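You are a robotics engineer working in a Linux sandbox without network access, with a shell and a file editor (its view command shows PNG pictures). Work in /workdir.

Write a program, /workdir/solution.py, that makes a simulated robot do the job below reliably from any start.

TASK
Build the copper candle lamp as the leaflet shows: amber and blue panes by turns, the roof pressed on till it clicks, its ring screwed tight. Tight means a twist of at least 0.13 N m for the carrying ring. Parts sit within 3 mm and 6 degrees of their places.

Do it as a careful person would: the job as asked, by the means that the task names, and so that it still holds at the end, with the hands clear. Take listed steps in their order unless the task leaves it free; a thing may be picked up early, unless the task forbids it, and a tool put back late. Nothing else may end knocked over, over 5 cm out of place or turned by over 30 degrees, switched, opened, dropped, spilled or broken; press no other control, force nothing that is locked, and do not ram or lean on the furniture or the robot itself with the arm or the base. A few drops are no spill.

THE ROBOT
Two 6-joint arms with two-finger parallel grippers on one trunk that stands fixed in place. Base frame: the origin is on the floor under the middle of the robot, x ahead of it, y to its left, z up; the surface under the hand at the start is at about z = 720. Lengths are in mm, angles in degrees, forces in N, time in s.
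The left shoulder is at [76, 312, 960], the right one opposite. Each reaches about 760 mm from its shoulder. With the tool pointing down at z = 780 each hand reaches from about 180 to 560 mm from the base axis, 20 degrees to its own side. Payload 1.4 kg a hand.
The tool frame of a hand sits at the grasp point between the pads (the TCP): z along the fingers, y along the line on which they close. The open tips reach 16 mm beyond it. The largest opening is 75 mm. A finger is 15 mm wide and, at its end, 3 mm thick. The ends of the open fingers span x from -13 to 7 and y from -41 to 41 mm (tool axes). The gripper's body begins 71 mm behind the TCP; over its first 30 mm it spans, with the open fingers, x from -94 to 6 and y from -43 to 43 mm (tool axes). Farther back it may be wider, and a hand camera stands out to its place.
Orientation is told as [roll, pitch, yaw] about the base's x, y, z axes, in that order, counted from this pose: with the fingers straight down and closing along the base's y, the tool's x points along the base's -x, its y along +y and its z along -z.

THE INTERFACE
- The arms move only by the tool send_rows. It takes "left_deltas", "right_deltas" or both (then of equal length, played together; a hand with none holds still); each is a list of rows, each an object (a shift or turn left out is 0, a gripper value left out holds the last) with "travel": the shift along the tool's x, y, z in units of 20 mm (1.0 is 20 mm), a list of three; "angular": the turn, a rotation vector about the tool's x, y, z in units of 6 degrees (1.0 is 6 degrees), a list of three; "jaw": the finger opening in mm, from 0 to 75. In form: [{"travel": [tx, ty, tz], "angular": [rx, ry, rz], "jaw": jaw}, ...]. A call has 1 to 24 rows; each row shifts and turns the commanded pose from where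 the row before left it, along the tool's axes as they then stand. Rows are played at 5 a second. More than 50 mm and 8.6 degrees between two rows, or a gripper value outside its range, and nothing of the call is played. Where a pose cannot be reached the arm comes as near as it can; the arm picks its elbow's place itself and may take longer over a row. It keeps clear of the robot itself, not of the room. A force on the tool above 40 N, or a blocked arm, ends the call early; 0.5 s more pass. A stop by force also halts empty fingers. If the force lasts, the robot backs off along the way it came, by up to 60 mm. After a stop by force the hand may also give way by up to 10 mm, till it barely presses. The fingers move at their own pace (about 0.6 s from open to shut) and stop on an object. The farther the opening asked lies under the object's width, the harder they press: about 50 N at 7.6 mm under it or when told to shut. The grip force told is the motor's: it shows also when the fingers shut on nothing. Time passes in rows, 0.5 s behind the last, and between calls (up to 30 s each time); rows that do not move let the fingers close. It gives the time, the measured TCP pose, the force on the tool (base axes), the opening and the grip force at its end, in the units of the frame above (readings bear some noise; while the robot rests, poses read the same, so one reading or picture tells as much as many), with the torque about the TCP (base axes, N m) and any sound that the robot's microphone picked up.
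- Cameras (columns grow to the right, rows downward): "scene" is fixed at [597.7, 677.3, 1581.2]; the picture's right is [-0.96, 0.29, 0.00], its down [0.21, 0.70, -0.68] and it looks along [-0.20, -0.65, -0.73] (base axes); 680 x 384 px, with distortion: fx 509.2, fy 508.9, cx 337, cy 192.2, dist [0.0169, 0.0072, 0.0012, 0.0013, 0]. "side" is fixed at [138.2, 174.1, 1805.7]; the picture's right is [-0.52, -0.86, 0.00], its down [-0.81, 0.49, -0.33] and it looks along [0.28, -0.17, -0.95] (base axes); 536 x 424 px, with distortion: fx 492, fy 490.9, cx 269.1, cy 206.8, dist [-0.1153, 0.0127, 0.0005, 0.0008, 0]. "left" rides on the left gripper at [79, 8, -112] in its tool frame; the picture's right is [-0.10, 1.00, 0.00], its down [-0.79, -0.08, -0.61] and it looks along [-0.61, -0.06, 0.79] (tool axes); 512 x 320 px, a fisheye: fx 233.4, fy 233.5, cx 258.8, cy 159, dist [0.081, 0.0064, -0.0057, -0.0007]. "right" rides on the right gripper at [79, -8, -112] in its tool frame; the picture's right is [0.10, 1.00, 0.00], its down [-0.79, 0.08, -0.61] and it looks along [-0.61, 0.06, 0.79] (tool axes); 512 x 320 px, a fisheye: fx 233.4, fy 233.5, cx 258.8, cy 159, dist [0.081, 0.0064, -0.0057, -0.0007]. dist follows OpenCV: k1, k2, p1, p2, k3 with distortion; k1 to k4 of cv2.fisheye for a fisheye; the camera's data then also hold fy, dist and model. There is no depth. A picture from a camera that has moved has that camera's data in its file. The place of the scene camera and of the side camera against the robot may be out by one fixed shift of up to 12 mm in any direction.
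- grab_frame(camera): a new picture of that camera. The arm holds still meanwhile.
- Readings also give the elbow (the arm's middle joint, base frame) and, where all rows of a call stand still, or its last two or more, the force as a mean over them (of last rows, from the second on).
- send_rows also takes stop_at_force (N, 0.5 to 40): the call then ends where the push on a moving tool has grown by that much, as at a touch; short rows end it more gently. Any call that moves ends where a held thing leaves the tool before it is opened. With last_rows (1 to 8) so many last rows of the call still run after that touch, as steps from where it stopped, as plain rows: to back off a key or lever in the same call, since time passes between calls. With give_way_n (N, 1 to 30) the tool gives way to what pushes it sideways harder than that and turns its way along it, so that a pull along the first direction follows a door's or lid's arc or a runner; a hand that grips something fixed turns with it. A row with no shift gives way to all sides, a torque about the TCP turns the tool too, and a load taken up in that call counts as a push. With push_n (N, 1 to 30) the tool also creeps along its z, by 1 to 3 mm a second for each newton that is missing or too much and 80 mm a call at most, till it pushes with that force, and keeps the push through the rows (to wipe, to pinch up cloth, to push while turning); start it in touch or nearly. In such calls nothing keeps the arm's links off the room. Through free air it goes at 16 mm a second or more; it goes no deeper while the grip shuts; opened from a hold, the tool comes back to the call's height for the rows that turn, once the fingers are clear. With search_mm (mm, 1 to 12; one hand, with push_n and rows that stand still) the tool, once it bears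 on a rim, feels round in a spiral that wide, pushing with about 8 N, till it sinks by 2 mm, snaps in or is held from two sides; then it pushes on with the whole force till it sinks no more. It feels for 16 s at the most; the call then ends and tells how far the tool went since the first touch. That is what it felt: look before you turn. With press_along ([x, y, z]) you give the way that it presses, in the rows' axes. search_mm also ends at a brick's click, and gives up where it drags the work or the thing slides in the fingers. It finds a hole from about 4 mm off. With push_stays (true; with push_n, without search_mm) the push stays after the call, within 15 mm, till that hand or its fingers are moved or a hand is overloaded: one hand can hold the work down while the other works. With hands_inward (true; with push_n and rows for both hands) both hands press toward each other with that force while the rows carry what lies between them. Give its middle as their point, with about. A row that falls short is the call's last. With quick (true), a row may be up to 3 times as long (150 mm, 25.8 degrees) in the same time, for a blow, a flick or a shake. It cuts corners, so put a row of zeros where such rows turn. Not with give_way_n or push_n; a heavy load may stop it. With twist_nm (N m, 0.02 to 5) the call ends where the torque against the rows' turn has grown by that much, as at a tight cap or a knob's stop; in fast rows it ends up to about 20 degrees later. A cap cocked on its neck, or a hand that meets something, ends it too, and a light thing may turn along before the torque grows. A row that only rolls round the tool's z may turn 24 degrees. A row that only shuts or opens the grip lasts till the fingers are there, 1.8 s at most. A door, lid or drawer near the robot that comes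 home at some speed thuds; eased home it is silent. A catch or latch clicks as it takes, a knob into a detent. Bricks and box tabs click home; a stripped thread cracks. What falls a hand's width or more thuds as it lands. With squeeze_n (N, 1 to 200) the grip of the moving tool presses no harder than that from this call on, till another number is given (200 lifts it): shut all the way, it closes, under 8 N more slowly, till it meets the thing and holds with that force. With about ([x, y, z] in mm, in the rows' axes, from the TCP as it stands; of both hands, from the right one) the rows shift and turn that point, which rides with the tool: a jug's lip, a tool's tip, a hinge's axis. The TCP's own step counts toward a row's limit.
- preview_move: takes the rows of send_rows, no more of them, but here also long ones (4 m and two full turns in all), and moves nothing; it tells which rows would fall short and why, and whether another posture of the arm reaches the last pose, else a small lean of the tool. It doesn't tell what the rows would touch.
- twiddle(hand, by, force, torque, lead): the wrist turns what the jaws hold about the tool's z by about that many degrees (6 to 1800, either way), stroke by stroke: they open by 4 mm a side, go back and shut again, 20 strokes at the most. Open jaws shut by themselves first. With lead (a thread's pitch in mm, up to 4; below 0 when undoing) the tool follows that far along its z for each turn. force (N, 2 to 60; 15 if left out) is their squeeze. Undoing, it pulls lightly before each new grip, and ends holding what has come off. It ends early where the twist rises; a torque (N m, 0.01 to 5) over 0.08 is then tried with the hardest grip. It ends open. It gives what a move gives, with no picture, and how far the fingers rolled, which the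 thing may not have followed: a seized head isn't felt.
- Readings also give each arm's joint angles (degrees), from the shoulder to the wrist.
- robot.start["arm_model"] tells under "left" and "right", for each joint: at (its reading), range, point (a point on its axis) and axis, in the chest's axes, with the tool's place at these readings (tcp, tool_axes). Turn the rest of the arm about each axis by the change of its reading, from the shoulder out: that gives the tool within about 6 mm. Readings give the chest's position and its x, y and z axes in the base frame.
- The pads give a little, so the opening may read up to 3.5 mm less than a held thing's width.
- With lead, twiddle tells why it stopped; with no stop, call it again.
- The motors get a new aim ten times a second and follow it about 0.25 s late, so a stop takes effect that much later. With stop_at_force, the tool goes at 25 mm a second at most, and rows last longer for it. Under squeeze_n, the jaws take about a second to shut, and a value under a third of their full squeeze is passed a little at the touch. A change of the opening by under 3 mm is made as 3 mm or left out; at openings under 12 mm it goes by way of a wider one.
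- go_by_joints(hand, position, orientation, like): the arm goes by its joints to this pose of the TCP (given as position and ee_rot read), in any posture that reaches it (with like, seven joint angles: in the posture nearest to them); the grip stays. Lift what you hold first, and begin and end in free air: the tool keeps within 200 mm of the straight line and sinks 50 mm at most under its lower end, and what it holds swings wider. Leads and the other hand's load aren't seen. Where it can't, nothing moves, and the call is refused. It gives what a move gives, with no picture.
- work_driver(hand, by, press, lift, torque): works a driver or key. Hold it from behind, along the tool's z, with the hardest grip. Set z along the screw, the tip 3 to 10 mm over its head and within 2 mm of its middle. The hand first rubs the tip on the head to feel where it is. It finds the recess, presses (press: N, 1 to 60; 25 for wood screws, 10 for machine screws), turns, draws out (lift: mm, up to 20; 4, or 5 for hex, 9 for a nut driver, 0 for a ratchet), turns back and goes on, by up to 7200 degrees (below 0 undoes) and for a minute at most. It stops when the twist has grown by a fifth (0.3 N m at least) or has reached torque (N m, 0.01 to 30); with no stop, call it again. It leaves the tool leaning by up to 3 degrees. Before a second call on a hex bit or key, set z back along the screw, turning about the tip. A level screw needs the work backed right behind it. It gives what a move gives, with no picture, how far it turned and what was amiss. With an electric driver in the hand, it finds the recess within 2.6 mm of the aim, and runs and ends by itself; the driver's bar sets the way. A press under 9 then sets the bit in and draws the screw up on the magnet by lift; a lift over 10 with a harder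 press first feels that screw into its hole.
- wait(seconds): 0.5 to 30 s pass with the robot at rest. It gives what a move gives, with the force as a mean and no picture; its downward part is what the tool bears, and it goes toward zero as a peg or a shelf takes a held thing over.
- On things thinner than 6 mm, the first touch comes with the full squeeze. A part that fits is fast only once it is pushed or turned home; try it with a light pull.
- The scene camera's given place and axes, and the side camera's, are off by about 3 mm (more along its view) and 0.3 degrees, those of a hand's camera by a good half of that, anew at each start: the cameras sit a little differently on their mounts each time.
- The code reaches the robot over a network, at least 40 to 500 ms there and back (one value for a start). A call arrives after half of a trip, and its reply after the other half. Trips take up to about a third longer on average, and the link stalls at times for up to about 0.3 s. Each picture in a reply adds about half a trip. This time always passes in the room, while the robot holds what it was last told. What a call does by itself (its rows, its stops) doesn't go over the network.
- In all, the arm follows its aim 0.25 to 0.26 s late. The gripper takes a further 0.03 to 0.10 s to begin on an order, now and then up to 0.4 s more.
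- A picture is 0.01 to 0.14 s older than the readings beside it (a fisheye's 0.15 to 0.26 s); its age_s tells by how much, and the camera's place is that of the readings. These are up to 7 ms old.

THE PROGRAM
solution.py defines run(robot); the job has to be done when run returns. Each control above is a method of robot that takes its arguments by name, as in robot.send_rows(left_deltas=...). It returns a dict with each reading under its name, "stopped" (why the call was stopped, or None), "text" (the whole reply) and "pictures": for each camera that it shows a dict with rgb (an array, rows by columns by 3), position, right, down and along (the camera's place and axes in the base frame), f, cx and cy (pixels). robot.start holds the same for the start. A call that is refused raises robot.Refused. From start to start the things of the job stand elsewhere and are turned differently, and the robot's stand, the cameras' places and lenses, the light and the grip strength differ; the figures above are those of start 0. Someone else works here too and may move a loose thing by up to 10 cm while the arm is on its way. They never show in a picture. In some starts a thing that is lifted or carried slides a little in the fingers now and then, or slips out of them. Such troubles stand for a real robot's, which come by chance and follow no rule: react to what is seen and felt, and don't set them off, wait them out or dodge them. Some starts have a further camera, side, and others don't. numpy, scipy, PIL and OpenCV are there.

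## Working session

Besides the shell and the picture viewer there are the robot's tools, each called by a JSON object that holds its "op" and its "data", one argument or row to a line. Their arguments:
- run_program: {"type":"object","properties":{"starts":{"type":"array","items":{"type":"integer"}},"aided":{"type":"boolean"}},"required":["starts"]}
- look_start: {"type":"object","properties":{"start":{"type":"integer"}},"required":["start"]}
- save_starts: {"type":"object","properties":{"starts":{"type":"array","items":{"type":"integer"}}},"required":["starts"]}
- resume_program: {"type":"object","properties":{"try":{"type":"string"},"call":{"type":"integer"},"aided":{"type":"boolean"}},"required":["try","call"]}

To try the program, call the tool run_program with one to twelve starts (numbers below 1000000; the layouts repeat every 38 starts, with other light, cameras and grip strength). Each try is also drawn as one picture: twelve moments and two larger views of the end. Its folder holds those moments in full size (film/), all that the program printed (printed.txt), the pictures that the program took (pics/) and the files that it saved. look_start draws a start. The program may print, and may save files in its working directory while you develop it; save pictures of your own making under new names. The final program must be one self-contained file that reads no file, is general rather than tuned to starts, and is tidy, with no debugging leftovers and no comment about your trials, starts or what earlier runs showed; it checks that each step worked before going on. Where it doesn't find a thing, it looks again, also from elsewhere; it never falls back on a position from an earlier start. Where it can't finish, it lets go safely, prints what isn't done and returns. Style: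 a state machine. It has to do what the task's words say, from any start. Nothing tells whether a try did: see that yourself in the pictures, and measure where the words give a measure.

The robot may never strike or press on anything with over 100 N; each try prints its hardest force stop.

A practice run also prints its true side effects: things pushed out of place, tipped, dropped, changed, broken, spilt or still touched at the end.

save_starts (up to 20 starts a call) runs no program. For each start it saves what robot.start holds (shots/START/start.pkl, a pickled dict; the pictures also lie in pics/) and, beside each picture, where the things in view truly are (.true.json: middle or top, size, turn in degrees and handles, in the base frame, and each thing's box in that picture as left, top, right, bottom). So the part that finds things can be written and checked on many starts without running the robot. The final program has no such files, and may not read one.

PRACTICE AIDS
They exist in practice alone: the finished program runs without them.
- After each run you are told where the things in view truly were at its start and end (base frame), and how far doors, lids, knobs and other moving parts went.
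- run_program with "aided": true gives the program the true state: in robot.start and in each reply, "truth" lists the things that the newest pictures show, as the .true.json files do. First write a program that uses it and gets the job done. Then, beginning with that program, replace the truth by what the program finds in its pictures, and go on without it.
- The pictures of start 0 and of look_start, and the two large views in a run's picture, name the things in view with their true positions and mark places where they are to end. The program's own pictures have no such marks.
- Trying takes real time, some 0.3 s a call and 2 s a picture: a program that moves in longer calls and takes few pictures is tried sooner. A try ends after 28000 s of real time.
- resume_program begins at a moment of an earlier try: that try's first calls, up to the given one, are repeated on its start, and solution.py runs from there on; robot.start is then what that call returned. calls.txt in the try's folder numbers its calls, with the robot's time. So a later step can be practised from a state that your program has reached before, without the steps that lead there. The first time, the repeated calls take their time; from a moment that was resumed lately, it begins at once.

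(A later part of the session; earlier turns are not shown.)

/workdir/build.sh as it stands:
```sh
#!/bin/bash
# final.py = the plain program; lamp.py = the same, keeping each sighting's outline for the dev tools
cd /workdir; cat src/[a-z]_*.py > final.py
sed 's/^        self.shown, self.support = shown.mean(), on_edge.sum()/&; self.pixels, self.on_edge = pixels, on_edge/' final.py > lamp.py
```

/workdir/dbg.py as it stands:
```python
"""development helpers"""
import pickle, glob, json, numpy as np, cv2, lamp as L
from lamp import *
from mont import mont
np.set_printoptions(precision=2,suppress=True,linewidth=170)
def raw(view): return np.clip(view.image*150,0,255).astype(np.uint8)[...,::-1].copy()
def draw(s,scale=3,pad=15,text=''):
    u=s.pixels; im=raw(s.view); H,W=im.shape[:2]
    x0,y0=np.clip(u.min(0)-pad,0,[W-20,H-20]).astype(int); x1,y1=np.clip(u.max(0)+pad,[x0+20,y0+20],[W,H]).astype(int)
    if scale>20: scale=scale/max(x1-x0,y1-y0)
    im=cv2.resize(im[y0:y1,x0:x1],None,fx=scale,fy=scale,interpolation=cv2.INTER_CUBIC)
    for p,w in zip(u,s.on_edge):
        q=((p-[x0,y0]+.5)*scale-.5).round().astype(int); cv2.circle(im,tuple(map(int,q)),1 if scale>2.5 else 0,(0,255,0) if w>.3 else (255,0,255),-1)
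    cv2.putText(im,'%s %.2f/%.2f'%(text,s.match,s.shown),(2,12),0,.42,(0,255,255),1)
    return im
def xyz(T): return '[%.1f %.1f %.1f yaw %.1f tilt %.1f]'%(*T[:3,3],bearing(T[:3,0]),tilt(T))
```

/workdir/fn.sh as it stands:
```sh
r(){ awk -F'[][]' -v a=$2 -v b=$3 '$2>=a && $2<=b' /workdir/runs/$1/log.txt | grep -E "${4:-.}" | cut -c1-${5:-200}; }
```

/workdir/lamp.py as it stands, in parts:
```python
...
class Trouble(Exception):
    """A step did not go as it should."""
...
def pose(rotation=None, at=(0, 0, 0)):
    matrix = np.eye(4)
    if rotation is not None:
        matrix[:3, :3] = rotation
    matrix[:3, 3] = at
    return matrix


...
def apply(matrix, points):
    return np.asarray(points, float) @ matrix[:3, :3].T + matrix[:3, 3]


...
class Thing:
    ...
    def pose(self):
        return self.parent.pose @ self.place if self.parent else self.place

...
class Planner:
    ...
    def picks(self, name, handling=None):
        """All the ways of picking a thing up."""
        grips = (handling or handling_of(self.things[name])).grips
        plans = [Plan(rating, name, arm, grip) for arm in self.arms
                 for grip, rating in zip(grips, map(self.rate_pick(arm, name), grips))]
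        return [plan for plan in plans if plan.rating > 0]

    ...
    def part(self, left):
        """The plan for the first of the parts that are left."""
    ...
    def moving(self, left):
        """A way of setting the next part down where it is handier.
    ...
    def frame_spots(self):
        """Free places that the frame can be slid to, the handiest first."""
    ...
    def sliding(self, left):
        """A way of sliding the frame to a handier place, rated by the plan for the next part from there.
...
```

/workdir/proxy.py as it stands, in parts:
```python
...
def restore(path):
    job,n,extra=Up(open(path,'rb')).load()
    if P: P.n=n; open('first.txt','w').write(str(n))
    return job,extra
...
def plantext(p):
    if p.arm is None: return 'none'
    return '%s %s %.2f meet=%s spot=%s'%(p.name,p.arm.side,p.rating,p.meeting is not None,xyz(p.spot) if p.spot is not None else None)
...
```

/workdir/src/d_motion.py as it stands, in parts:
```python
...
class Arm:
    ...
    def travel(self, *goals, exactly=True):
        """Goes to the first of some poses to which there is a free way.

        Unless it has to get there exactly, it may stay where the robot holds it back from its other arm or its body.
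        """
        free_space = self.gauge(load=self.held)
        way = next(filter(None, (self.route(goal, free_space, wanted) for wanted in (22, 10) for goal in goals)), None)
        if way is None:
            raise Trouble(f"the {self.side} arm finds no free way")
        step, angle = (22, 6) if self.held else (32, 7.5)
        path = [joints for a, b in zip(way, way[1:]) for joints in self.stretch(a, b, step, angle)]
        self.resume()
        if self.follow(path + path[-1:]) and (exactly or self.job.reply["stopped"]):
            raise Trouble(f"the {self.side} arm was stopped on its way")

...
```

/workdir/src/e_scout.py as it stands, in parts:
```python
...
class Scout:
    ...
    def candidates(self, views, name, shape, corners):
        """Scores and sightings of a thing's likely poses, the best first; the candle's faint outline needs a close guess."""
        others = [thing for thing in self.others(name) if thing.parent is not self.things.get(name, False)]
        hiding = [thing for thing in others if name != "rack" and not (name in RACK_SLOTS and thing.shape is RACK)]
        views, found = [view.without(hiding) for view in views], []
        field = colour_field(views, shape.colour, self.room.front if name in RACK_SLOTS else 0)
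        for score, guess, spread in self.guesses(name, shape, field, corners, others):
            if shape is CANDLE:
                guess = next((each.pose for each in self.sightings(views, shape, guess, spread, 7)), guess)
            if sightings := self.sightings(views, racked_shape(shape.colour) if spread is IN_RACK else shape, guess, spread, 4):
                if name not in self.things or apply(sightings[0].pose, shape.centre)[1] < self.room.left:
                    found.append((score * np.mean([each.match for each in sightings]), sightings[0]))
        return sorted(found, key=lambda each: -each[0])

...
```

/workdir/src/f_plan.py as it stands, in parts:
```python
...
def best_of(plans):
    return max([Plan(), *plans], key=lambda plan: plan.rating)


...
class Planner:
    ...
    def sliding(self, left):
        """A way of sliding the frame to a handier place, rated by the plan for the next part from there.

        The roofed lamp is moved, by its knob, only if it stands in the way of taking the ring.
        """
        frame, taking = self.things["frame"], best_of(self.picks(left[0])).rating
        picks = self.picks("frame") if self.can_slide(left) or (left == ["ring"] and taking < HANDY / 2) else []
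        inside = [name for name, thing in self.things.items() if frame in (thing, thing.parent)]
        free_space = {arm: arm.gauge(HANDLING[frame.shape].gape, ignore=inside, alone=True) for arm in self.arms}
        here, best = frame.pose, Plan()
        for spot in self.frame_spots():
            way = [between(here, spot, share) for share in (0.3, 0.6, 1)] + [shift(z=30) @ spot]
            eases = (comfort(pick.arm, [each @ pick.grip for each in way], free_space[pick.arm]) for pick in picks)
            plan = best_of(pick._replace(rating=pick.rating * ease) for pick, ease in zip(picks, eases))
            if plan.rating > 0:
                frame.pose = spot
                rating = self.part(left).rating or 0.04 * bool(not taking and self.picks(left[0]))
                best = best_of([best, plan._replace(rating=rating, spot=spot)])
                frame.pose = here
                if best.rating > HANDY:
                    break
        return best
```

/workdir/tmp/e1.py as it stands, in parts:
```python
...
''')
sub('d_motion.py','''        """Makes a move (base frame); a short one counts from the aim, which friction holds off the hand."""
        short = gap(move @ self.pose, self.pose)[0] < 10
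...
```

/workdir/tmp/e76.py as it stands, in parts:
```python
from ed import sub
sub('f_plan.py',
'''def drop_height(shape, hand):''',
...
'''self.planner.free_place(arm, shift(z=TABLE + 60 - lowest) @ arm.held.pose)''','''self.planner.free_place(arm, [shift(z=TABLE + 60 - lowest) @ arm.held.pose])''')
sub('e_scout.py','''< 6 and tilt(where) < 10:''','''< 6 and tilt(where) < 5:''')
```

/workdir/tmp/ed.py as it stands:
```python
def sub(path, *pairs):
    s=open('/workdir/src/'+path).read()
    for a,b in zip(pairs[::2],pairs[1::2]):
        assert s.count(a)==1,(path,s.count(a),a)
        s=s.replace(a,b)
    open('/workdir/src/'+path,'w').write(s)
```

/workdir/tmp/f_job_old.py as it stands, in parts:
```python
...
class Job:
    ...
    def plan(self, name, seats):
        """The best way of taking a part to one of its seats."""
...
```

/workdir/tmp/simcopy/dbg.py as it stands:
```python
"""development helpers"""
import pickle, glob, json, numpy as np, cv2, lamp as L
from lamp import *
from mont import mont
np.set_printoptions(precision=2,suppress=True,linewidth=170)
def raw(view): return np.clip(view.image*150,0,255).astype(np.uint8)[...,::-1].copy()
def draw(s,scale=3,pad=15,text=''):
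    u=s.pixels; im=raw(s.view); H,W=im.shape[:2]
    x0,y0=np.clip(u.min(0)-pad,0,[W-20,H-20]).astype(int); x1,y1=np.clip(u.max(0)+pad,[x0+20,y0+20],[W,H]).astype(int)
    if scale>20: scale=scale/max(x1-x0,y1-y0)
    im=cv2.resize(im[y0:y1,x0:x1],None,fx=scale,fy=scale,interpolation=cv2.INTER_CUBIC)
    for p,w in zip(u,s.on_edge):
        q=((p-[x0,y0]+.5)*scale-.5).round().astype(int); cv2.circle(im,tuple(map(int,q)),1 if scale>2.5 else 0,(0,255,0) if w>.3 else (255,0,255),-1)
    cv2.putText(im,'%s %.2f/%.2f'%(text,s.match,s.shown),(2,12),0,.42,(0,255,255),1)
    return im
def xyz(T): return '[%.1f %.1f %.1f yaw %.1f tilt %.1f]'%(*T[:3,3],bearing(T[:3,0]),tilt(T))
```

{"op": "run_program", "data": {
  "starts": [1,4,7,10,14,19,24,31],
  "aided": true
}}

```text
start 1: the program ran to its end; ended at 886 s after 512 calls; force stops 0; side effects: none; picture: runs/087_start1/film.png
truly, at the start (base frame, mm): copper frame middle [446.0, -5.0, 780.0], turned -18.0 degrees; candle holder middle [446.0, -338.0, 743.0], turned -13.0 degrees; short candle middle [363.0, 208.0, 750.0], turned 115.0 degrees; amber pane middle [507.0, 241.0, 777.0], turned -88.0 degrees; blue pane middle [510.0, 155.0, 777.0], turned -88.0 degrees; amber pane middle [560.0, 157.0, 777.0], turned -88.0 degrees; blue pane middle [557.0, 243.0, 777.0], turned -88.0 degrees; amber pane middle [607.0, 245.0, 777.0], turned -88.0 degrees; blue pane middle [610.0, 159.0, 777.0], turned -88.0 degrees; copper roof middle [575.0, -230.0, 765.0], turned -90.0 degrees; carrying ring middle [449.0, -144.0, 728.0], turned 162.0 degrees; pane rack middle [558.0, 200.0, 732.0], turned -88.0 degrees; button peg middle [440.0, 490.0, 748.0], turned 180.0 degrees; button peg middle [490.0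, 490.0, 748.0], turned 180.0 degrees; cedar rail middle [545.0, 490.0, 801.0], turned -90.0 degrees; rail rack middle [525.0, 490.0, 733.0], turned -90.0 degrees
truly, at the end (base frame, mm): copper frame middle [447.0, -4.0, 780.0], turned -17.0 degrees; candle holder middle [447.0, -4.0, 756.0], turned -135.0 degrees; short candle middle [447.0, -4.0, 791.0], turned 111.0 degrees; amber pane middle [507.0, 241.0, 777.0], turned -88.0 degrees; blue pane middle [510.0, 155.0, 777.0], turned -88.0 degrees; amber pane middle [560.0, 157.0, 777.0], turned -88.0 degrees; blue pane middle [557.0, 243.0, 777.0], turned -88.0 degrees; amber pane middle [607.0, 245.0, 777.0], turned -88.0 degrees; blue pane middle [610.0, 159.0, 777.0], turned -88.0 degrees; copper roof middle [447.0, -4.0, 877.0], turned -77.0 degrees; carrying ring middle [447.0, -4.0, 943.0], turned 102.0 degrees; button peg middle [440.0, 490.0, 748.0], turned 180.0 degrees; button peg middle [490.0, 490.0, 748.0], turned 180.0 degrees; cedar rail middle [545.0, 490.0, 801.0], turned -90.0 degrees; rail rack middle [525.0, 490.0, 733.0], turned -90.0 degrees; cedar rail middle [605.0, 490.0, 801.0], turned -90.0 degrees
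drops 4 [512] Not done: the ring is not screwed tight candle [447.0, -4.0, 791.0] y111.0 t0

start 4: the program ran to its end; ended at 742 s after 446 calls; force stops 0; side effects: none; picture: runs/087_start4/film.png
truly, at the start (base frame, mm): copper frame middle [408.0, -27.0, 780.0], turned -83.0 degrees; candle holder middle [284.0, -127.0, 743.0], turned 10.0 degrees; short candle middle [266.0, 56.0, 750.0], turned 139.0 degrees; amber pane middle [288.0, 246.0, 777.0], turned -101.0 degrees; blue pane middle [271.0, 162.0, 777.0], turned -101.0 degrees; amber pane middle [321.0, 152.0, 777.0], turned -101.0 degrees; blue pane middle [337.0, 237.0, 777.0], turned -101.0 degrees; amber pane middle [386.0, 227.0, 777.0], turned -101.0 degrees; blue pane middle [370.0, 143.0, 777.0], turned -101.0 degrees; copper roof middle [453.0, -282.0, 765.0], turned -82.0 degrees; carrying ring middle [274.0, -196.0, 728.0], turned 88.0 degrees; pane rack middle [329.0, 195.0, 732.0], turned -101.0 degrees; candle lamp leaflet middle [663.0, -58.0, 853.0], turned -91.0 degrees; button peg middle [340.0, 440.0, 748.0], turned 180.0 degrees; cedar rail middle [445.0, 440.0, 801.0], turned -90.0 degrees; button peg middle [390.0, 440.0, 748.0], turned 180.0 degrees
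truly, at the end (base frame, mm): copper frame middle [293.0, -22.0, 780.0], turned -85.0 degrees; candle holder middle [293.0, -22.0, 756.0], turned 55.0 degrees; short candle middle [293.0, -22.0, 791.0], turned 59.0 degrees; amber pane middle [288.0, 246.0, 777.0], turned -101.0 degrees; blue pane middle [271.0, 162.0, 777.0], turned -101.0 degrees; amber pane middle [321.0, 152.0, 777.0], turned -101.0 degrees; blue pane middle [337.0, 237.0, 777.0], turned -101.0 degrees; amber pane middle [386.0, 227.0, 777.0], turned -101.0 degrees; blue pane middle [370.0, 143.0, 777.0], turned -101.0 degrees; copper roof middle [293.0, -22.0, 877.0], turned -25.0 degrees; carrying ring middle [293.0, -22.0, 943.0], turned -14.0 degrees; button peg middle [340.0, 440.0, 748.0], turned 180.0 degrees; cedar rail middle [445.0, 440.0, 801.0], turned -90.0 degrees; button peg middle [390.0, 440.0, 748.0], turned 180.0 degrees; cedar rail middle [505.0, 440.0, 801.0], turned -90.0 degrees; rail rack middle [425.0, 440.0, 733.0], turned -90.0 degrees
drops 4 [446] Not done: the ring is not screwed tight candle [293.0, -22.0, 791.0] y59.0 t0

start 7: the program ran to its end; ended at 684 s after 380 calls; force stops 0; side effects: tl cup on the floor; picture: runs/087_start7/film.png
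truly, at the start (base frame, mm): copper frame middle [571.0, 28.0, 780.0], turned -94.0 degrees; candle holder middle [429.0, 19.0, 743.0], turned 135.0 degrees; short candle middle [392.0, 82.0, 750.0], turned -144.0 degrees; amber pane middle [468.0, 303.0, 777.0], turned -105.0 degrees; blue pane middle [446.0, 220.0, 777.0], turned -105.0 degrees; amber pane middle [495.0, 207.0, 777.0], turned -105.0 degrees; blue pane middle [516.0, 290.0, 777.0], turned -105.0 degrees; amber pane middle [565.0, 278.0, 777.0], turned -105.0 degrees; blue pane middle [543.0, 195.0, 777.0], turned -105.0 degrees; copper roof middle [609.0, -180.0, 765.0], turned -105.0 degrees; carrying ring middle [472.0, -270.0, 728.0], turned 33.0 degrees; button peg middle [490.0, 540.0, 748.0], turned 180.0 degrees; button peg middle [540.0, 540.0, 748.0], turned 180.0 degrees; cedar rail middle [595.0, 540.0, 801.0], turned -90.0 degrees; drilled stile middle [440.0, 800.0, 738.0], turned -90.0 degrees; rail rack middle [575.0, 540.0, 733.0], turned -90.0 degrees
truly, at the end (base frame, mm): 
drops 1 [380] Not done: the holder is not put in; the candle is not  candle [392.0, 82.0, 750.0] y-144.0 t0

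start 10: the program ran to its end; ended at 987 s after 513 calls; force stops 0; side effects: none; picture: runs/087_start10/film.png
truly, at the start (base frame, mm): copper frame middle [406.0, -14.0, 780.0], turned 167.0 degrees; candle holder middle [524.0, -202.0, 743.0], turned 63.0 degrees; short candle middle [358.0, 107.0, 750.0], turned -81.0 degrees; amber pane middle [414.0, 255.0, 777.0], turned -57.0 degrees; blue pane middle [461.0, 183.0, 777.0], turned -57.0 degrees; amber pane middle [503.0, 210.0, 777.0], turned -57.0 degrees; blue pane middle [456.0, 282.0, 777.0], turned -57.0 degrees; amber pane middle [497.0, 310.0, 777.0], turned -57.0 degrees; blue pane middle [544.0, 238.0, 777.0], turned -57.0 degrees; copper roof middle [499.0, -353.0, 765.0], turned -88.0 degrees; carrying ring middle [425.0, -209.0, 728.0], turned 168.0 degrees; button peg middle [390.0, 490.0, 748.0], turned 180.0 degrees; button peg middle [440.0, 490.0, 748.0], turned 180.0 degrees; cedar rail middle [495.0, 490.0, 801.0], turned -90.0 degrees; drilled stile middle [340.0, 750.0, 738.0], turned -90.0 degrees; rail rack middle [475.0, 490.0, 733.0], turned -90.0 degrees
truly, at the end (base frame, mm): copper frame middle [334.0, -87.0, 780.0], turned 158.0 degrees; candle holder middle [334.0, -87.0, 756.0], turned -132.0 degrees; short candle middle [178.0, 15.0, 57.0], turned -66.0 degrees; amber pane middle [414.0, 255.0, 777.0], turned -57.0 degrees; blue pane middle [461.0, 183.0, 777.0], turned -57.0 degrees; amber pane middle [503.0, 210.0, 777.0], turned -57.0 degrees; blue pane middle [456.0, 282.0, 777.0], turned -57.0 degrees; amber pane middle [497.0, 310.0, 777.0], turned -57.0 degrees; blue pane middle [544.0, 238.0, 777.0], turned -57.0 degrees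; copper roof middle [499.0, -353.0, 765.0], turned -88.0 degrees; carrying ring middle [425.0, -209.0, 728.0], turned 168.0 degrees; button peg middle [390.0, 490.0, 748.0], turned 180.0 degrees; cedar rail middle [495.0, 490.0, 801.0], turned -90.0 degrees; button peg middle [440.0, 490.0, 748.0], turned 180.0 degrees; rail rack middle [475.0, 490.0, 733.0], turned -90.0 degrees; cedar rail middle [555.0, 490.0, 801.0], turned -90.0 degrees
drops 2 [513] Not done: the candle is not put in; the amber pane 1 i candle [178.0, 15.0, 57.0] y-66.0 t90

start 14: the program ran to its end; ended at 780 s after 431 calls; force stops 0; side effects: none; picture: runs/087_start14/film.png
truly, at the start (base frame, mm): copper frame middle [481.0, 19.0, 780.0], turned -93.0 degrees; candle holder middle [603.0, -29.0, 743.0], turned -63.0 degrees; short candle middle [347.0, -34.0, 750.0], turned -76.0 degrees; amber pane middle [460.0, 316.0, 777.0], turned -82.0 degrees; blue pane middle [472.0, 231.0, 777.0], turned -82.0 degrees; amber pane middle [521.0, 237.0, 777.0], turned -82.0 degrees; blue pane middle [509.0, 323.0, 777.0], turned -82.0 degrees; amber pane middle [559.0, 329.0, 777.0], turned -82.0 degrees; blue pane middle [571.0, 244.0, 777.0], turned -82.0 degrees; copper roof middle [543.0, -229.0, 765.0], turned -90.0 degrees; carrying ring middle [380.0, -198.0, 728.0], turned -36.0 degrees; button peg middle [440.0, 540.0, 748.0], turned 180.0 degrees; button peg middle [490.0, 540.0, 748.0], turned 180.0 degrees; cedar rail middle [545.0, 540.0, 801.0], turned -90.0 degrees; rail rack middle [525.0, 540.0, 733.0], turned -90.0 degrees; cedar rail middle [605.0, 540.0, 801.0], turned -90.0 degrees
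truly, at the end (base frame, mm): copper frame middle [384.0, 57.0, 780.0], turned -65.0 degrees; candle holder middle [384.0, 57.0, 756.0], turned 63.0 degrees; short candle middle [385.0, 57.0, 791.0], turned -47.0 degrees; amber pane middle [460.0, 316.0, 777.0], turned -82.0 degrees; blue pane middle [472.0, 231.0, 777.0], turned -82.0 degrees; amber pane middle [521.0, 237.0, 777.0], turned -82.0 degrees; blue pane middle [509.0, 323.0, 777.0], turned -82.0 degrees; amber pane middle [559.0, 329.0, 777.0], turned -82.0 degrees; blue pane middle [571.0, 244.0, 777.0], turned -82.0 degrees; copper roof middle [384.0, 57.0, 877.0], turned -5.0 degrees; carrying ring middle [399.0, -56.0, 728.0], turned 121.0 degrees; button peg middle [440.0, 540.0, 748.0], turned 180.0 degrees; pane rack middle [515.0, 280.0, 732.0], turned -82.0 degrees; button peg middle [490.0, 540.0, 748.0], turned 180.0 degrees; cedar rail middle [545.0, 540.0, 801.0], turned -90.0 degrees; rail rack middle [525.0, 540.0, 733.0], turned -90.0 degrees
drops 4 [431] Not done: the ring is not put in; the ring is not scre candle [385.0, 57.0, 791.0] y-47.0 t0

start 19: the program ran to its end; ended at 690 s after 385 calls; force stops 0; side effects: none; picture: runs/087_start19/film.png
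truly, at the start (base frame, mm): copper frame middle [567.0, -8.0, 780.0], turned 129.0 degrees; candle holder middle [425.0, -82.0, 743.0], turned -75.0 degrees; short candle middle [407.0, 198.0, 750.0], turned 17.0 degrees; amber pane middle [487.0, 281.0, 777.0], turned -57.0 degrees; blue pane middle [534.0, 208.0, 777.0], turned -57.0 degrees; amber pane middle [576.0, 236.0, 777.0], turned -57.0 degrees; blue pane middle [529.0, 308.0, 777.0], turned -57.0 degrees; amber pane middle [571.0, 335.0, 777.0], turned -57.0 degrees; blue pane middle [618.0, 263.0, 777.0], turned -57.0 degrees; copper roof middle [596.0, -257.0, 765.0], turned 96.0 degrees; carrying ring middle [420.0, -302.0, 728.0], turned -77.0 degrees; pane rack middle [552.0, 272.0, 732.0], turned -57.0 degrees; button peg middle [490.0, 540.0, 748.0], turned 180.0 degrees; button peg middle [540.0, 540.0, 748.0], turned 180.0 degrees; cedar rail middle [595.0, 540.0, 801.0], turned -90.0 degrees; rail rack middle [575.0, 540.0, 733.0], turned -90.0 degrees
truly, at the end (base frame, mm): copper frame middle [429.0, 65.0, 780.0], turned 121.0 degrees; candle holder middle [199.0, -56.0, 63.0], turned -167.0 degrees; short candle middle [407.0, 198.0, 750.0], turned 17.0 degrees; amber pane middle [487.0, 281.0, 777.0], turned -57.0 degrees; blue pane middle [534.0, 208.0, 777.0], turned -57.0 degrees; amber pane middle [576.0, 236.0, 777.0], turned -57.0 degrees; blue pane middle [529.0, 308.0, 777.0], turned -57.0 degrees; amber pane middle [571.0, 335.0, 777.0], turned -57.0 degrees; blue pane middle [618.0, 263.0, 777.0], turned -57.0 degrees; copper roof middle [596.0, -257.0, 765.0], turned 96.0 degrees; carrying ring middle [420.0, -302.0, 728.0], turned -77.0 degrees; button peg middle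 [490.0, 540.0, 748.0], turned 180.0 degrees; button peg middle [540.0, 540.0, 748.0], turned 180.0 degrees; pane rack middle [552.0, 272.0, 732.0], turned -57.0 degrees; cedar rail middle [595.0, 540.0, 801.0], turned -90.0 degrees; rail rack middle [575.0, 540.0, 733.0], turned -90.0 degrees
drops 1 [385] Not done: the holder is not put in; the candle is not  candle [407.0, 198.0, 750.0] y17.0 t0

start 24: the program ran to its end; ended at 594 s after 366 calls; force stops 0; side effects: none; picture: runs/087_start24/film.png
truly, at the start (base frame, mm): copper frame middle [421.0, -50.0, 780.0], turned -131.0 degrees; candle holder middle [488.0, -284.0, 743.0], turned 18.0 degrees; short candle middle [390.0, 109.0, 750.0], turned -58.0 degrees; amber pane middle [473.0, 227.0, 777.0], turned -95.0 degrees; blue pane middle [466.0, 141.0, 777.0], turned -95.0 degrees; amber pane middle [516.0, 137.0, 777.0], turned -95.0 degrees; blue pane middle [523.0, 223.0, 777.0], turned -95.0 degrees; amber pane middle [573.0, 219.0, 777.0], turned -95.0 degrees; blue pane middle [566.0, 133.0, 777.0], turned -95.0 degrees; copper roof middle [629.0, -280.0, 765.0], turned 88.0 degrees; carrying ring middle [493.0, -388.0, 728.0], turned -61.0 degrees; pane rack middle [519.0, 180.0, 732.0], turned -95.0 degrees; button peg middle [440.0, 440.0, 748.0], turned 180.0 degrees; button peg middle [490.0, 440.0, 748.0], turned 180.0 degrees; cedar rail middle [545.0, 440.0, 801.0], turned -90.0 degrees
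truly, at the end (base frame, mm): copper frame middle [374.0, -83.0, 780.0], turned -140.0 degrees; candle holder middle [375.0, -84.0, 756.0], turned -71.0 degrees; short candle middle [375.0, -84.0, 791.0], turned -110.0 degrees; amber pane middle [473.0, 227.0, 777.0], turned -95.0 degrees; blue pane middle [466.0, 141.0, 777.0], turned -95.0 degrees; amber pane middle [516.0, 137.0, 777.0], turned -95.0 degrees; blue pane middle [523.0, 223.0, 777.0], turned -95.0 degrees; amber pane middle [573.0, 219.0, 777.0], turned -95.0 degrees; blue pane middle [566.0, 133.0, 777.0], turned -95.0 degrees; copper roof middle [374.0, -83.0, 877.0], turned 100.0 degrees; carrying ring middle [374.0, -83.0, 943.0], turned -99.0 degrees; button peg middle [490.0, 440.0, 748.0], turned 180.0 degrees; cedar rail middle [545.0, 440.0, 801.0], turned -90.0 degrees; rail rack middle [525.0, 440.0, 733.0], turned -90.0 degrees; cedar rail middle [605.0, 440.0, 801.0], turned -90.0 degrees; pane rack middle [519.0, 180.0, 732.0], turned -95.0 degrees
drops 4 [366] Not done: the ring is not screwed tight candle [375.0, -84.0, 791.0] y-110.0 t0

start 31: the program ran to its end; ended at 920 s after 509 calls; force stops 0; side effects: none; picture: runs/087_start31/film.png
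truly, at the start (base frame, mm): copper frame middle [525.0, -90.0, 780.0], turned 173.0 degrees; candle holder middle [448.0, -383.0, 743.0], turned -115.0 degrees; short candle middle [555.0, 18.0, 750.0], turned -96.0 degrees; amber pane middle [438.0, 227.0, 777.0], turned -88.0 degrees; blue pane middle [440.0, 141.0, 777.0], turned -88.0 degrees; amber pane middle [490.0, 143.0, 777.0], turned -88.0 degrees; blue pane middle [488.0, 228.0, 777.0], turned -88.0 degrees; amber pane middle [538.0, 230.0, 777.0], turned -88.0 degrees; blue pane middle [540.0, 144.0, 777.0], turned -88.0 degrees; copper roof middle [613.0, -290.0, 765.0], turned -84.0 degrees; carrying ring middle [452.0, -288.0, 745.0], turned -80.0 degrees; button peg middle [490.0, 440.0, 748.0], turned 180.0 degrees; drilled stile middle [440.0, 700.0, 738.0], turned -90.0 degrees; button peg middle [540.0, 440.0, 748.0], turned 180.0 degrees; cedar rail middle [595.0, 440.0, 801.0], turned -90.0 degrees; plain stile middle [515.0, 700.0, 738.0], turned -90.0 degrees
truly, at the end (base frame, mm): copper frame middle [525.0, -90.0, 780.0], turned 173.0 degrees; candle holder middle [525.0, -89.0, 756.0], turned -71.0 degrees; short candle middle [499.0, -70.0, 751.0], turned -36.0 degrees; amber pane middle [438.0, 227.0, 777.0], turned -88.0 degrees; blue pane middle [440.0, 141.0, 777.0], turned -88.0 degrees; amber pane middle [490.0, 143.0, 777.0], turned -88.0 degrees; blue pane middle [488.0, 228.0, 777.0], turned -88.0 degrees; amber pane middle [538.0, 230.0, 777.0], turned -88.0 degrees; blue pane middle [540.0, 144.0, 777.0], turned -88.0 degrees; copper roof middle [613.0, -290.0, 765.0], turned -84.0 degrees; carrying ring middle [452.0, -288.0, 745.0], turned -80.0 degrees; button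 peg middle [498.0, 473.0, 748.0], turned 179.0 degrees; button peg middle [548.0, 472.0, 748.0], turned 179.0 degrees; cedar rail middle [603.0, 472.0, 801.0], turned -92.0 degrees; pane rack middle [489.0, 185.0, 732.0], turned -88.0 degrees; rail rack middle [583.0, 472.0, 733.0], turned -91.0 degrees
drops 2 [509] Not done: the candle is not put in; the amber pane 1 i candle [499.0, -70.0, 751.0] y-36.0 t90
```

```bash
cd /workdir && cp tmp/final_082.py solution.py; . ./fn.sh; for s in 1 4 7 10 14 19 24 31; do echo == $s; r 087_start$s 0 999 'DROP|Setback|FOUND|STOP|STATE (move|hand|slide)' 135 | sed 's/parent False//; s/meet=.*//' | uniq -f1 | head -32; done
```

```text
== 1
[58] DROP holder 4 height 25
[61] Setback: the holder has slipped out of the fingers
[72] FOUND holder [463.5 -261.9 738.1 yaw -142.9 tilt 96.1]  [440.0, -256.0, 737.0] y42.0 t96
[82] STATE hand_over ['holder'] holder right 0.37 
[120] DROP candle 2 height 29
[123] Setback: the candle has slipped out of the fingers
[143] FOUND candle [382.3 200.6 730.6 yaw 53.8 tilt 90.0]  [412.0, 174.0, 731.0] y53.0 t90
[153] STATE hand_over ['candle'] candle left 0.32 
[221] Setback: the candle does not go into its seat
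[238] FOUND candle [364.4 164.9 720.6 yaw 3.2 tilt 0.0]  [369.0, 151.0, 750.0] y125.0 t0
[287] DROP roof 1 height 20
[290] Setback: the roof has slipped out of the fingers
[300] FOUND roof [575.8 -198.5 719.4 yaw 31.8 tilt 0.2]  [567.0, -214.0, 765.0] y-90.0 t0
[362] STATE hand_over ['ring'] ring right 0.46 
[363] DROP ring 3 height 27
[366] Setback: the ring has slipped out of the fingers
[376] FOUND ring [455.8 -152.0 732.2 yaw 163.9 tilt 102.5]  [456.0, -139.0, 728.0] y162.0 t102
[386] STATE hand_over ['ring'] ring right 0.38 
[397]   STOP stopped in row 1 (right hand): the held thing left the tool; the commanded pose is now the measured one
[463] Setback: the ring does not go on the stud
== 4
[61] DROP holder 2 height 27
[64] Setback: the holder has slipped out of the fingers
[75] FOUND holder [312.4 -165.6 739.6 yaw 14.1 tilt 96.0]  [320.0, -173.0, 737.0] y25.0 t96
[85] STATE hand_over ['holder'] holder left 0.30 
[154] DROP candle 7 height 28
[157] Setback: the candle has slipped out of the fingers
[168] FOUND candle [331.9 14.8 720.3 yaw -1.7 tilt 0.1]  [328.0, 22.0, 750.0] y139.0 t0
[168] STATE slide_frame ['candle'] frame right 0.54 
[211] STATE slide_frame ['amber pane 1'] frame left 0.40 
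[238] DROP roof 1 height 22
[241] Setback: the roof has slipped out of the fingers
[251] FOUND roof [443.0 -297.5 719.5 yaw 36.4 tilt 0.1]  [447.0, -283.0, 765.0] y-82.0 t0
[297] STATE move_part ['ring'] ring right 0.25 
[309] DROP ring 0 height 27
[312] Setback: the ring has slipped out of the fingers
[323] FOUND ring [249.7 -201.2 734.1 yaw 85.6 tilt 102.5]  [276.0, -195.0, 728.0] y88.0 t102
[323] STATE move_part ['ring'] ring right 0.08 
[347]   STOP stopped in row 4 (right hand): the held thing left the tool; the commanded pose is now the measured one
[347] Setback: the ring has slipped out of the fingers
[358] FOUND ring [472.8 -154.6 734.0 yaw 8.4 tilt 102.5]  [477.0, -165.0, 728.0] y8.0 t102
[369]   STOP stopped in row 4 (right hand): the held thing left the tool; the commanded pose is now the measured one
[369] Setback: the ring has slipped out of the fingers
[380] FOUND ring [473.6 -151.6 733.6 yaw 5.7 tilt 102.5]  [477.0, -162.0, 728.0] y9.0 t102
[395] STATE hand_over ['ring'] ring left 0.44 
== 7
[43] STATE slide_frame ['holder'] frame right 0.27 
[72] DROP holder 6 height 30
[75] Setback: the holder has slipped out of the fingers
[125] Setback: the holder is nowhere to be seen
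== 10
[59] DROP holder 0 height 25
[62] Setback: the holder has slipped out of the fingers
[73] FOUND holder [490.0 -208.8 738.8 yaw -107.5 tilt 96.0]  [471.0, -186.0, 737.0] y75.0 t96
[83] STATE hand_over ['holder'] holder right 0.39 
[97] Setback: the holder can't be put in as it is held
[115] FOUND holder [301.8 186.7 719.9 yaw 3.6 tilt 0.0]  [291.0, 196.0, 743.0] y161.0 t0
[129] Setback: the holder can't be put in as it is held
[143] FOUND holder [301.1 -313.3 720.9 yaw -0.5 tilt 0.1]  [310.0, -303.0, 743.0] y161.0 t0
[177] DROP candle 10 height 29
[180] Setback: the candle has slipped out of the fingers
[238] FOUND candle [373.6 22.5 731.1 yaw -132.6 tilt 90.0]  [347.0, 49.0, 745.0] y-102.0 t55
[238] STATE slide_frame ['candle'] frame right 0.30 
[257] Setback: the candle is not where it was
[307] Setback: the candle is nowhere to be seen
[447] FOUND candle [249.6 -11.2 730.8 yaw -1.8 tilt 90.0]  [178.0, 15.0, 57.0] y-66.0 t90
[460] Setback: the candle is not where it was
[509] Setback: the candle is nowhere to be seen
== 14
[43] STATE move_part ['holder'] holder right 0.36 
[56] DROP holder 10 height 22
[59] Setback: the holder has slipped out of the fingers
[70] FOUND holder [448.5 -147.5 738.6 yaw -14.1 tilt 96.0]  [432.0, -182.0, 737.0] y-11.0 t96
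[80] STATE hand_over ['holder'] holder right 0.38 
[145] Setback: the holder does not go into its seat
[150] Setback: the holder can't be put in as it is held
[154] Setback: the left arm was stopped on its way
[159] Setback: the holder can't be put in as it is held
[172] FOUND holder [351.3 -99.0 721.0 yaw -1.5 tilt 0.0]  [342.0, -105.0, 743.0] y18.0 t0
[216] DROP candle 2 height 29
[219] Setback: the candle has slipped out of the fingers
[230] FOUND candle [353.2 -25.0 720.4 yaw 3.6 tilt 0.2]  [347.0, -33.0, 750.0] y-76.0 t0
[262] STATE slide_frame ['amber pane 1'] frame right 0.40 
[290] DROP roof 3 height 19
[293] Setback: the roof has slipped out of the fingers
[303] FOUND roof [544.6 -161.6 718.0 yaw 41.6 tilt 0.4]  [534.0, -175.0, 765.0] y-80.0 t0
[346]   STOP stopped in row 2 (right hand): it sank and bears again, or is held from two sides; the commanded pose is now the measured 
[380] STATE hand_over ['ring'] ring right 0.67 
[381] DROP ring 10 height 25
[384] Setback: the ring has slipped out of the fingers
[395] FOUND ring [426.7 -30.4 732.6 yaw -56.2 tilt 102.5]  [399.0, -56.0, 728.0] y121.0 t102
[395] Setback: no hand can put the ring in
[405] FOUND ring [426.1 -29.8 732.9 yaw -58.5 tilt 102.5]  [399.0, -56.0, 728.0] y121.0 t102
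[405] Setback: no hand can put the ring in
[415] FOUND ring [427.1 -35.2 732.8 yaw -62.8 tilt 102.5]  [399.0, -56.0, 728.0] y121.0 t102
[415] STATE move_part ['ring'] ring left 0.10 
[417] Setback: the left arm finds no free way
[420] STATE move_part ['ring'] ring left 0.10 
[421] Setback: the left arm finds no free way
[424] STATE move_part ['ring'] ring left 0.10 
[425] Setback: the left arm finds no free way
== 19
[43] STATE slide_frame ['holder'] frame left 0.49 
[71] DROP holder 2 height 26
[74] Setback: the holder has slipped out of the fingers
[126] Setback: the holder is nowhere to be seen
== 24
[57] DROP holder 4 height 22
[60] Setback: the holder has slipped out of the fingers
[71] FOUND holder [482.1 -204.7 738.3 yaw -161.3 tilt 96.0]  [463.0, -183.0, 737.0] y18.0 t96
[81] STATE hand_over ['holder'] holder right 0.35 
[123] DROP candle 5 height 32
[126] Setback: the candle has slipped out of the fingers
[154] FOUND candle [440.1 50.7 732.2 yaw 68.2 tilt 90.0]  [457.0, 37.0, 731.0] y-112.0 t90
[154] STATE slide_frame ['candle'] frame right 0.43 
[180] STATE hand_over ['candle'] candle left 0.43 
[220] DROP roof 1 height 16
[223] Setback: the roof has slipped out of the fingers
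[233] FOUND roof [627.7 -267.7 718.2 yaw 29.4 tilt 0.3]  [615.0, -270.0, 765.0] y89.0 t0
[255]   STOP stopped in row 2 (right hand): it sank and bears again, or is held from two sides; the commanded pose is now the measured 
[287] STATE hand_over ['ring'] ring right 0.57 
[288] DROP ring 4 height 21
[291] Setback: the ring has slipped out of the fingers
[302] FOUND ring [545.6 -326.9 732.9 yaw -62.8 tilt 102.5]  [511.0, -337.0, 728.0] y-65.0 t102
[316] STATE hand_over ['ring'] ring right 0.54 
== 31
[65] DROP holder 5 height 26
[68] Setback: the holder has slipped out of the fingers
[79] FOUND holder [481.4 -330.0 720.9 yaw -2.0 tilt 0.1]  [491.0, -313.0, 743.0] y-106.0 t0
[90]   STOP stopped in row 8 (right hand): the held thing left the tool; the commanded pose is now the measured one
[90] Setback: the holder has slipped out of the fingers
[101] FOUND holder [481.5 -313.4 738.6 yaw -31.6 tilt 96.0]  [480.0, -315.0, 737.0] y-19.0 t96
[101] STATE move_part ['holder'] holder right 0.11 
[127] STATE hand_over ['holder'] holder left 0.39 
[140] Setback: the holder can't be put in as it is held
[156] FOUND holder [394.0 -7.2 720.4 yaw -1.0 tilt 0.1]  [394.0, 2.0, 743.0] y-47.0 t0
[188] DROP candle 8 height 29
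[191] Setback: the candle has slipped out of the fingers
[251] FOUND candle [634.1 387.2 730.8 yaw 87.4 tilt 90.0]  [499.0, -70.0, 751.0] y-36.0 t90
[256] Setback: the candle is not where it was
[306] Setback: the candle is nowhere to be seen
```

```bash
cd /workdir && . ./fn.sh; r 087_start4 323 398 'STATE|see|jaws|Setback|STOP' 150 | sed 's/meet=.*//' ; cat > tmp/t136.py <<'E'
import sys; sys.path.insert(0,'/workdir')
from proxy import *
for d,ns in (('087_start4',(334,358,380)),('086_start26',(262,288,324))):
    import glob,re
    for f in sorted(glob.glob('runs/%s/snap_recover*.pkl'%d),key=lambda f:int(re.findall(r'(\d+)\.pkl',f)[0])):
        job,_=restore(f)
        if job.plan.name=='ring':
            g=job.plan.grip; tool=job.things['ring'].pose@g if 'ring' in job.things else None
            print(f,job.trouble,job.plan.arm.side,'tool z in ring frame',g[:3,2].round(2),'y',g[:3,1].round(2),'pad',apply(g,PAD).round(1))
E
python tmp/t136.py
```

```text
[323] STATE choose ['ring'] ring right 0.25 
[323] STATE move_part ['ring'] ring right 0.08 
[324]   jaws right 42 -> 42.0 N 0.0
[326]   see ring 0.81/0.83 [248.6 -201.6 730.8 yaw 85.3 tilt 102.5] [276.0, -195.0, 728.0] y88.0 t102
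[328]   see ring 0.63/0.48 [249.4 -201.8 731.6 yaw 85.9 tilt 102.5] [276.0, -195.0, 728.0] y88.0 t102
[330]   see ring 0.24/0.33 [250.3 -202.3 732.9 yaw 85.9 tilt 102.5] [276.0, -195.0, 728.0] y88.0 t102
[331]   jaws right 0 -> 21.1 N 35.4
[333]   see held ring 0.71/0.39 ('grip', array([-26.7,   0.7,   3.7]), 'tilt 106.0') 
[336]   jaws right 31 -> 31.2 N 0.0
[337] STATE choose ['ring'] ring right 0.08 
[337] STATE pick ['ring'] ring right 0.68 
[338]   jaws right 42 -> 42.2 N 0.1
[341]   see ring 0.88/0.83 [475.2 -157.3 732.1 yaw 7.1 tilt 102.5] [481.0, -169.0, 728.0] y10.0 t102
[343]   see ring 0.84/0.69 [475.1 -156.5 730.4 yaw 6.7 tilt 102.5] [481.0, -169.0, 728.0] y10.0 t102
[345]   see ring 0.84/0.53 [474.6 -155.4 729.5 yaw 7.0 tilt 102.5] [481.0, -169.0, 728.0] y10.0 t102
[346]   jaws right 0 -> 20.9 N 35.8
[347]   STOP stopped in row 4 (right hand): the held thing left the tool; the commanded pose is now the measured one
[347] Setback: the ring has slipped out of the fingers
[347] STATE recover ['ring'] ring right 0.68 
[349]   jaws left 75 -> 74.6 N 0.1
[350]   jaws right 12 -> 12.1 N 0.0
[358] STATE choose ['ring'] ring right 0.68 
[358] STATE pick ['ring'] ring right 0.52 
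[359]   jaws right 42 -> 42.0 N 0.1
[361]   see ring 0.83/0.85 [472.0 -153.7 732.9 yaw 8.5 tilt 102.5] [477.0, -165.0, 728.0] y8.0 t102
[363]   see ring 0.71/0.67 [472.0 -152.6 732.8 yaw 9.1 tilt 102.4] [477.0, -165.0, 728.0] y8.0 t102
[365]   see ring 0.68/0.53 [472.0 -152.8 732.8 yaw 7.2 tilt 102.5] [477.0, -165.0, 728.0] y8.0 t102
[367]   see ring 0.74/0.55 [472.0 -153.3 731.9 yaw 9.1 tilt 102.6] [477.0, -165.0, 728.0] y8.0 t102
[368]   jaws right 0 -> 20.9 N 36.1
[369]   STOP stopped in row 4 (right hand): the held thing left the tool; the commanded pose is now the measured one
[369] Setback: the ring has slipped out of the fingers
[369] STATE recover ['ring'] ring right 0.52 
[371]   jaws left 75 -> 74.6 N 0.1
[372]   jaws right 12 -> 12.1 N 0.1
[380] STATE choose ['ring'] ring right 0.52 
[380] STATE pick ['ring'] ring left 0.44 
[382]   jaws left 42 -> 41.6 N 0.1
[384]   see ring 0.61/0.93 [471.4 -142.8 732.3 yaw 10.7 tilt 102.5] [477.0, -162.0, 728.0] y9.0 t102
[386]   see ring 0.62/0.93 [468.5 -145.0 731.8 yaw 11.0 tilt 102.6] [477.0, -162.0, 728.0] y9.0 t102
[388]   see ring 0.61/0.99 [468.6 -145.9 731.6 yaw 6.8 tilt 102.5] [477.0, -162.0, 728.0] y9.0 t102
[390]   see ring 0.52/0.94 [468.8 -147.0 731.2 yaw 7.5 tilt 102.5] [477.0, -162.0, 728.0] y9.0 t102
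[392]   see ring 0.63/0.94 [468.7 -146.8 731.4 yaw 7.3 tilt 102.5] [477.0, -162.0, 728.0] y9.0 t102
[393]   jaws left 0 -> 20.9 N 35.5
[395]   see held ring 0.88/0.51 ('grip', array([-10.5,  -1. ,  29.9]), 'tilt 105.9') 
[395] STATE hand_over ['ring'] ring left 0.44 
[396]   jaws right 26 -> 26.0 N 0.1
runs/087_start4/snap_recover312.pkl the ring has slipped out of the fingers right tool z in ring frame [-0.   -0.98 -0.21] y [ 1.  0. -0.] pad [0.  3.  1.5]
runs/087_start4/snap_recover347.pkl the ring has slipped out of the fingers right tool z in ring frame [-0.   -0.98  0.21] y [-1.  0. -0.] pad [0.  3.  1.5]
runs/087_start4/snap_recover369.pkl the ring has slipped out of the fingers right tool z in ring frame [ 0.   -0.98  0.21] y [ 1.  0. -0.] pad [0.  3.  1.5]
runs/086_start26/snap_recover278.pkl the ring has slipped out of the fingers right tool z in ring frame [ 0.   -0.98  0.21] y [ 1.  0. -0.] pad [0.  3.  1.5]
runs/086_start26/snap_recover299.pkl the ring has slipped out of the fingers right tool z in ring frame [-0.   -0.67  0.74] y [-1.  0. -0.] pad [0.  3.  1.5]
runs/086_start26/snap_recover313.pkl the the ring is not where it was is not where it was right tool z in ring frame [ 0.   -0.5   0.87] y [ 1.  0. -0.] pad [0.  3.  1.5]
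runs/086_start26/snap_recover385.pkl the the ring is not where it was is not where it was right tool z in ring frame [-0.   -0.98  0.21] y [-1.  0. -0.] pad [0.  3.  1.5]
```

```bash
cd /workdir/tmp && python - <<'E'
from ed import sub
sub('e_scout.py', "shape.centre)[1] < self.room.left:", "shape.centre)[1] < self.room.left - 35:")
E
cd /workdir && ./build.sh && ls runs/087_start14 | tr '\n' ' ' && cat > tmp/t137.py <<'E'
import sys; sys.path.insert(0,'/workdir')
from proxy import *
for n in (395,415):
    job,_=restore('runs/087_start14/snap_choose%d.pkl'%n); p=job.planner
    print(n,{k:np.round(v.centre).tolist() for k,v in job.things.items() if 'pane' not in k},'moves',job.moves,'front',job.room.front)
    print('part',plantext(p.part(job.left)),'picks',len(p.picks('ring')),'frame picks',[(q.arm.side,round(q.rating,2)) for q in p.picks('frame')][::6])
    print('spots',[s[:2,3].round().tolist() for s in p.frame_spots()])
    print('slide',plantext(p.sliding(job.left)),'move',plantext(p.moving(job.left)))
E
python tmp/t137.py
```

```text
calls.txt film film.png log.pkl log.txt pics printed.txt snap_choose172.pkl snap_choose203.pkl snap_choose230.pkl snap_choose262.pkl snap_choose280.pkl snap_choose303.pkl snap_choose367.pkl snap_choose395.pkl snap_choose405.pkl snap_choose415.pkl snap_choose420.pkl snap_choose424.pkl snap_choose428.pkl snap_choose43.pkl snap_choose70.pkl snap_press_roof349.pkl snap_put_in150.pkl snap_put_in159.pkl snap_put_in185.pkl snap_put_in216.pkl snap_put_in240.pkl snap_put_in290.pkl snap_put_in313.pkl snap_put_in94.pkl snap_recover145.pkl snap_recover150.pkl snap_recover154.pkl snap_recover159.pkl snap_recover219.pkl snap_recover293.pkl snap_recover384.pkl snap_recover395.pkl snap_recover405.pkl snap_recover417.pkl snap_recover421.pkl snap_recover425.pkl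 snap_recover59.pkl solution.py tiles.pkl 395 {'frame': [389.0, 65.0, 818.0], 'rack': [511.0, 291.0, 732.0], 'holder': [389.0, 65.0, 757.0], 'candle': [389.0, 65.0, 790.0], 'ring': [407.0, -44.0, 727.0]} moves 0 front 309.0
part none picks 1 frame picks [('left', np.float64(0.41)), ('left', np.float64(0.26)), ('left', np.float64(0.54)), ('left', np.float64(0.68)), ('left', np.float64(0.78)), ('left', np.float64(0.84)), ('left', np.float64(0.85)), ('left', np.float64(0.83)), ('left', np.float64(0.75)), ('left', np.float64(0.64)), ('left', np.float64(0.5)), ('right', np.float64(0.99)), ('right', np.float64(0.7)), ('right', np.float64(0.56)), ('right', np.float64(0.71))]
spots [[381.0, 136.0], [381.0, 104.0], [389.0, 112.0], [389.0, 88.0], [397.0, 96.0], [405.0, 112.0], [413.0, 112.0], [413.0, 96.0], [413.0, 80.0], [429.0, 104.0]]
slide none move none
415 {'frame': [389.0, 65.0, 818.0], 'rack': [511.0, 291.0, 732.0], 'holder': [389.0, 65.0, 757.0], 'candle': [389.0, 65.0, 790.0], 'ring': [406.0, -46.0, 728.0]} moves 0 front 309.0
part none picks 1 frame picks [('left', np.float64(0.41)), ('left', np.float64(0.26)), ('left', np.float64(0.54)), ('left', np.float64(0.68)), ('left', np.float64(0.78)), ('left', np.float64(0.84)), ('left', np.float64(0.85)), ('left', np.float64(0.83)), ('left', np.float64(0.75)), ('left', np.float64(0.64)), ('left', np.float64(0.5)), ('right', np.float64(0.99)), ('right', np.float64(0.7)), ('right', np.float64(0.56)), ('right', np.float64(0.71))]
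spots [[381.0, 136.0], [381.0, 104.0], [389.0, 112.0], [389.0, 88.0], [397.0, 96.0], [405.0, 112.0], [413.0, 112.0], [413.0, 96.0], [413.0, 80.0], [429.0, 104.0]]
slide none move ring left 0.10 meet=False spot=[490.2 -69.2 732.8 yaw -62.8 tilt 102.5]
```

```bash
cd /workdir/tmp && python - <<'E'
from ed import sub
sub('d_motion.py', '''        if way is None:
            raise Trouble(f"the {self.side} arm finds no free way")''','''        if way is None:
            self.mishaps += goals[:1]
            raise Trouble(f"the {self.side} arm finds no free way")''')
sub('f_plan.py', "rating = self.part(left).rating or 0.04 * bool(not taking and self.picks(left[0]))",
 "rating = self.part(left).rating or 0.04 * (best_of(self.picks(left[0])).rating > 2 * taking)")
E
cd /workdir && ./build.sh && python tmp/t137.py | grep slide; cat dev_resume.py; cat resume.txt
```

```text
slide none move none
slide none move ring left 0.10 meet=False spot=[490.2 -69.2 732.8 yaw -62.8 tilt 102.5]
import sys; sys.path.insert(0,'/workdir')
from proxy import *
def main(p):
    lines=[l.split() for l in open('/workdir/resume.txt') if l.strip()]
    path,*opts=min(lines,key=lambda l: np.abs(np.subtract(Up(open('/workdir/runs/'+l[0],'rb')).load()[0].reply['left_position']+[0],p.start['left_position']+[0])).sum()+np.abs(np.subtract(Up(open('/workdir/runs/'+l[0],'rb')).load()[0].reply['right_position'],p.start['right_position'])).sum())
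    job,name=restore('/workdir/runs/'+path)
    job.__dict__.setdefault('snug',False); job.scout.room=job.room
    stop=[o for o in opts if o.isdigit()]
    for o in opts:
        if o.startswith('lost:'):
            job.reply=p.start; job.setbacks=0; job.trouble=Lost(o[5:]); name='recover'
            for a in job.arms.values():
                if a.held: job.things[a.held_name]=Thing(a.held.shape,shift(*eval(opts[-1]),TABLE))
                a.held=a.held_name=None; a.mishaps.clear(); a.resume()
    first=getattr(job,name)
    job.survey=lambda: (job.__dict__.pop('survey'), first())[1]
    if stop:
        n=len(job.left)-int(stop[0]); g=Job.choose
        Job.choose=lambda j: j.withdraw if len(j.left)<=n else g(j)
    job.run()
def run(robot): guarded(robot,main)
080_start21/snap_choose336.pkl
```

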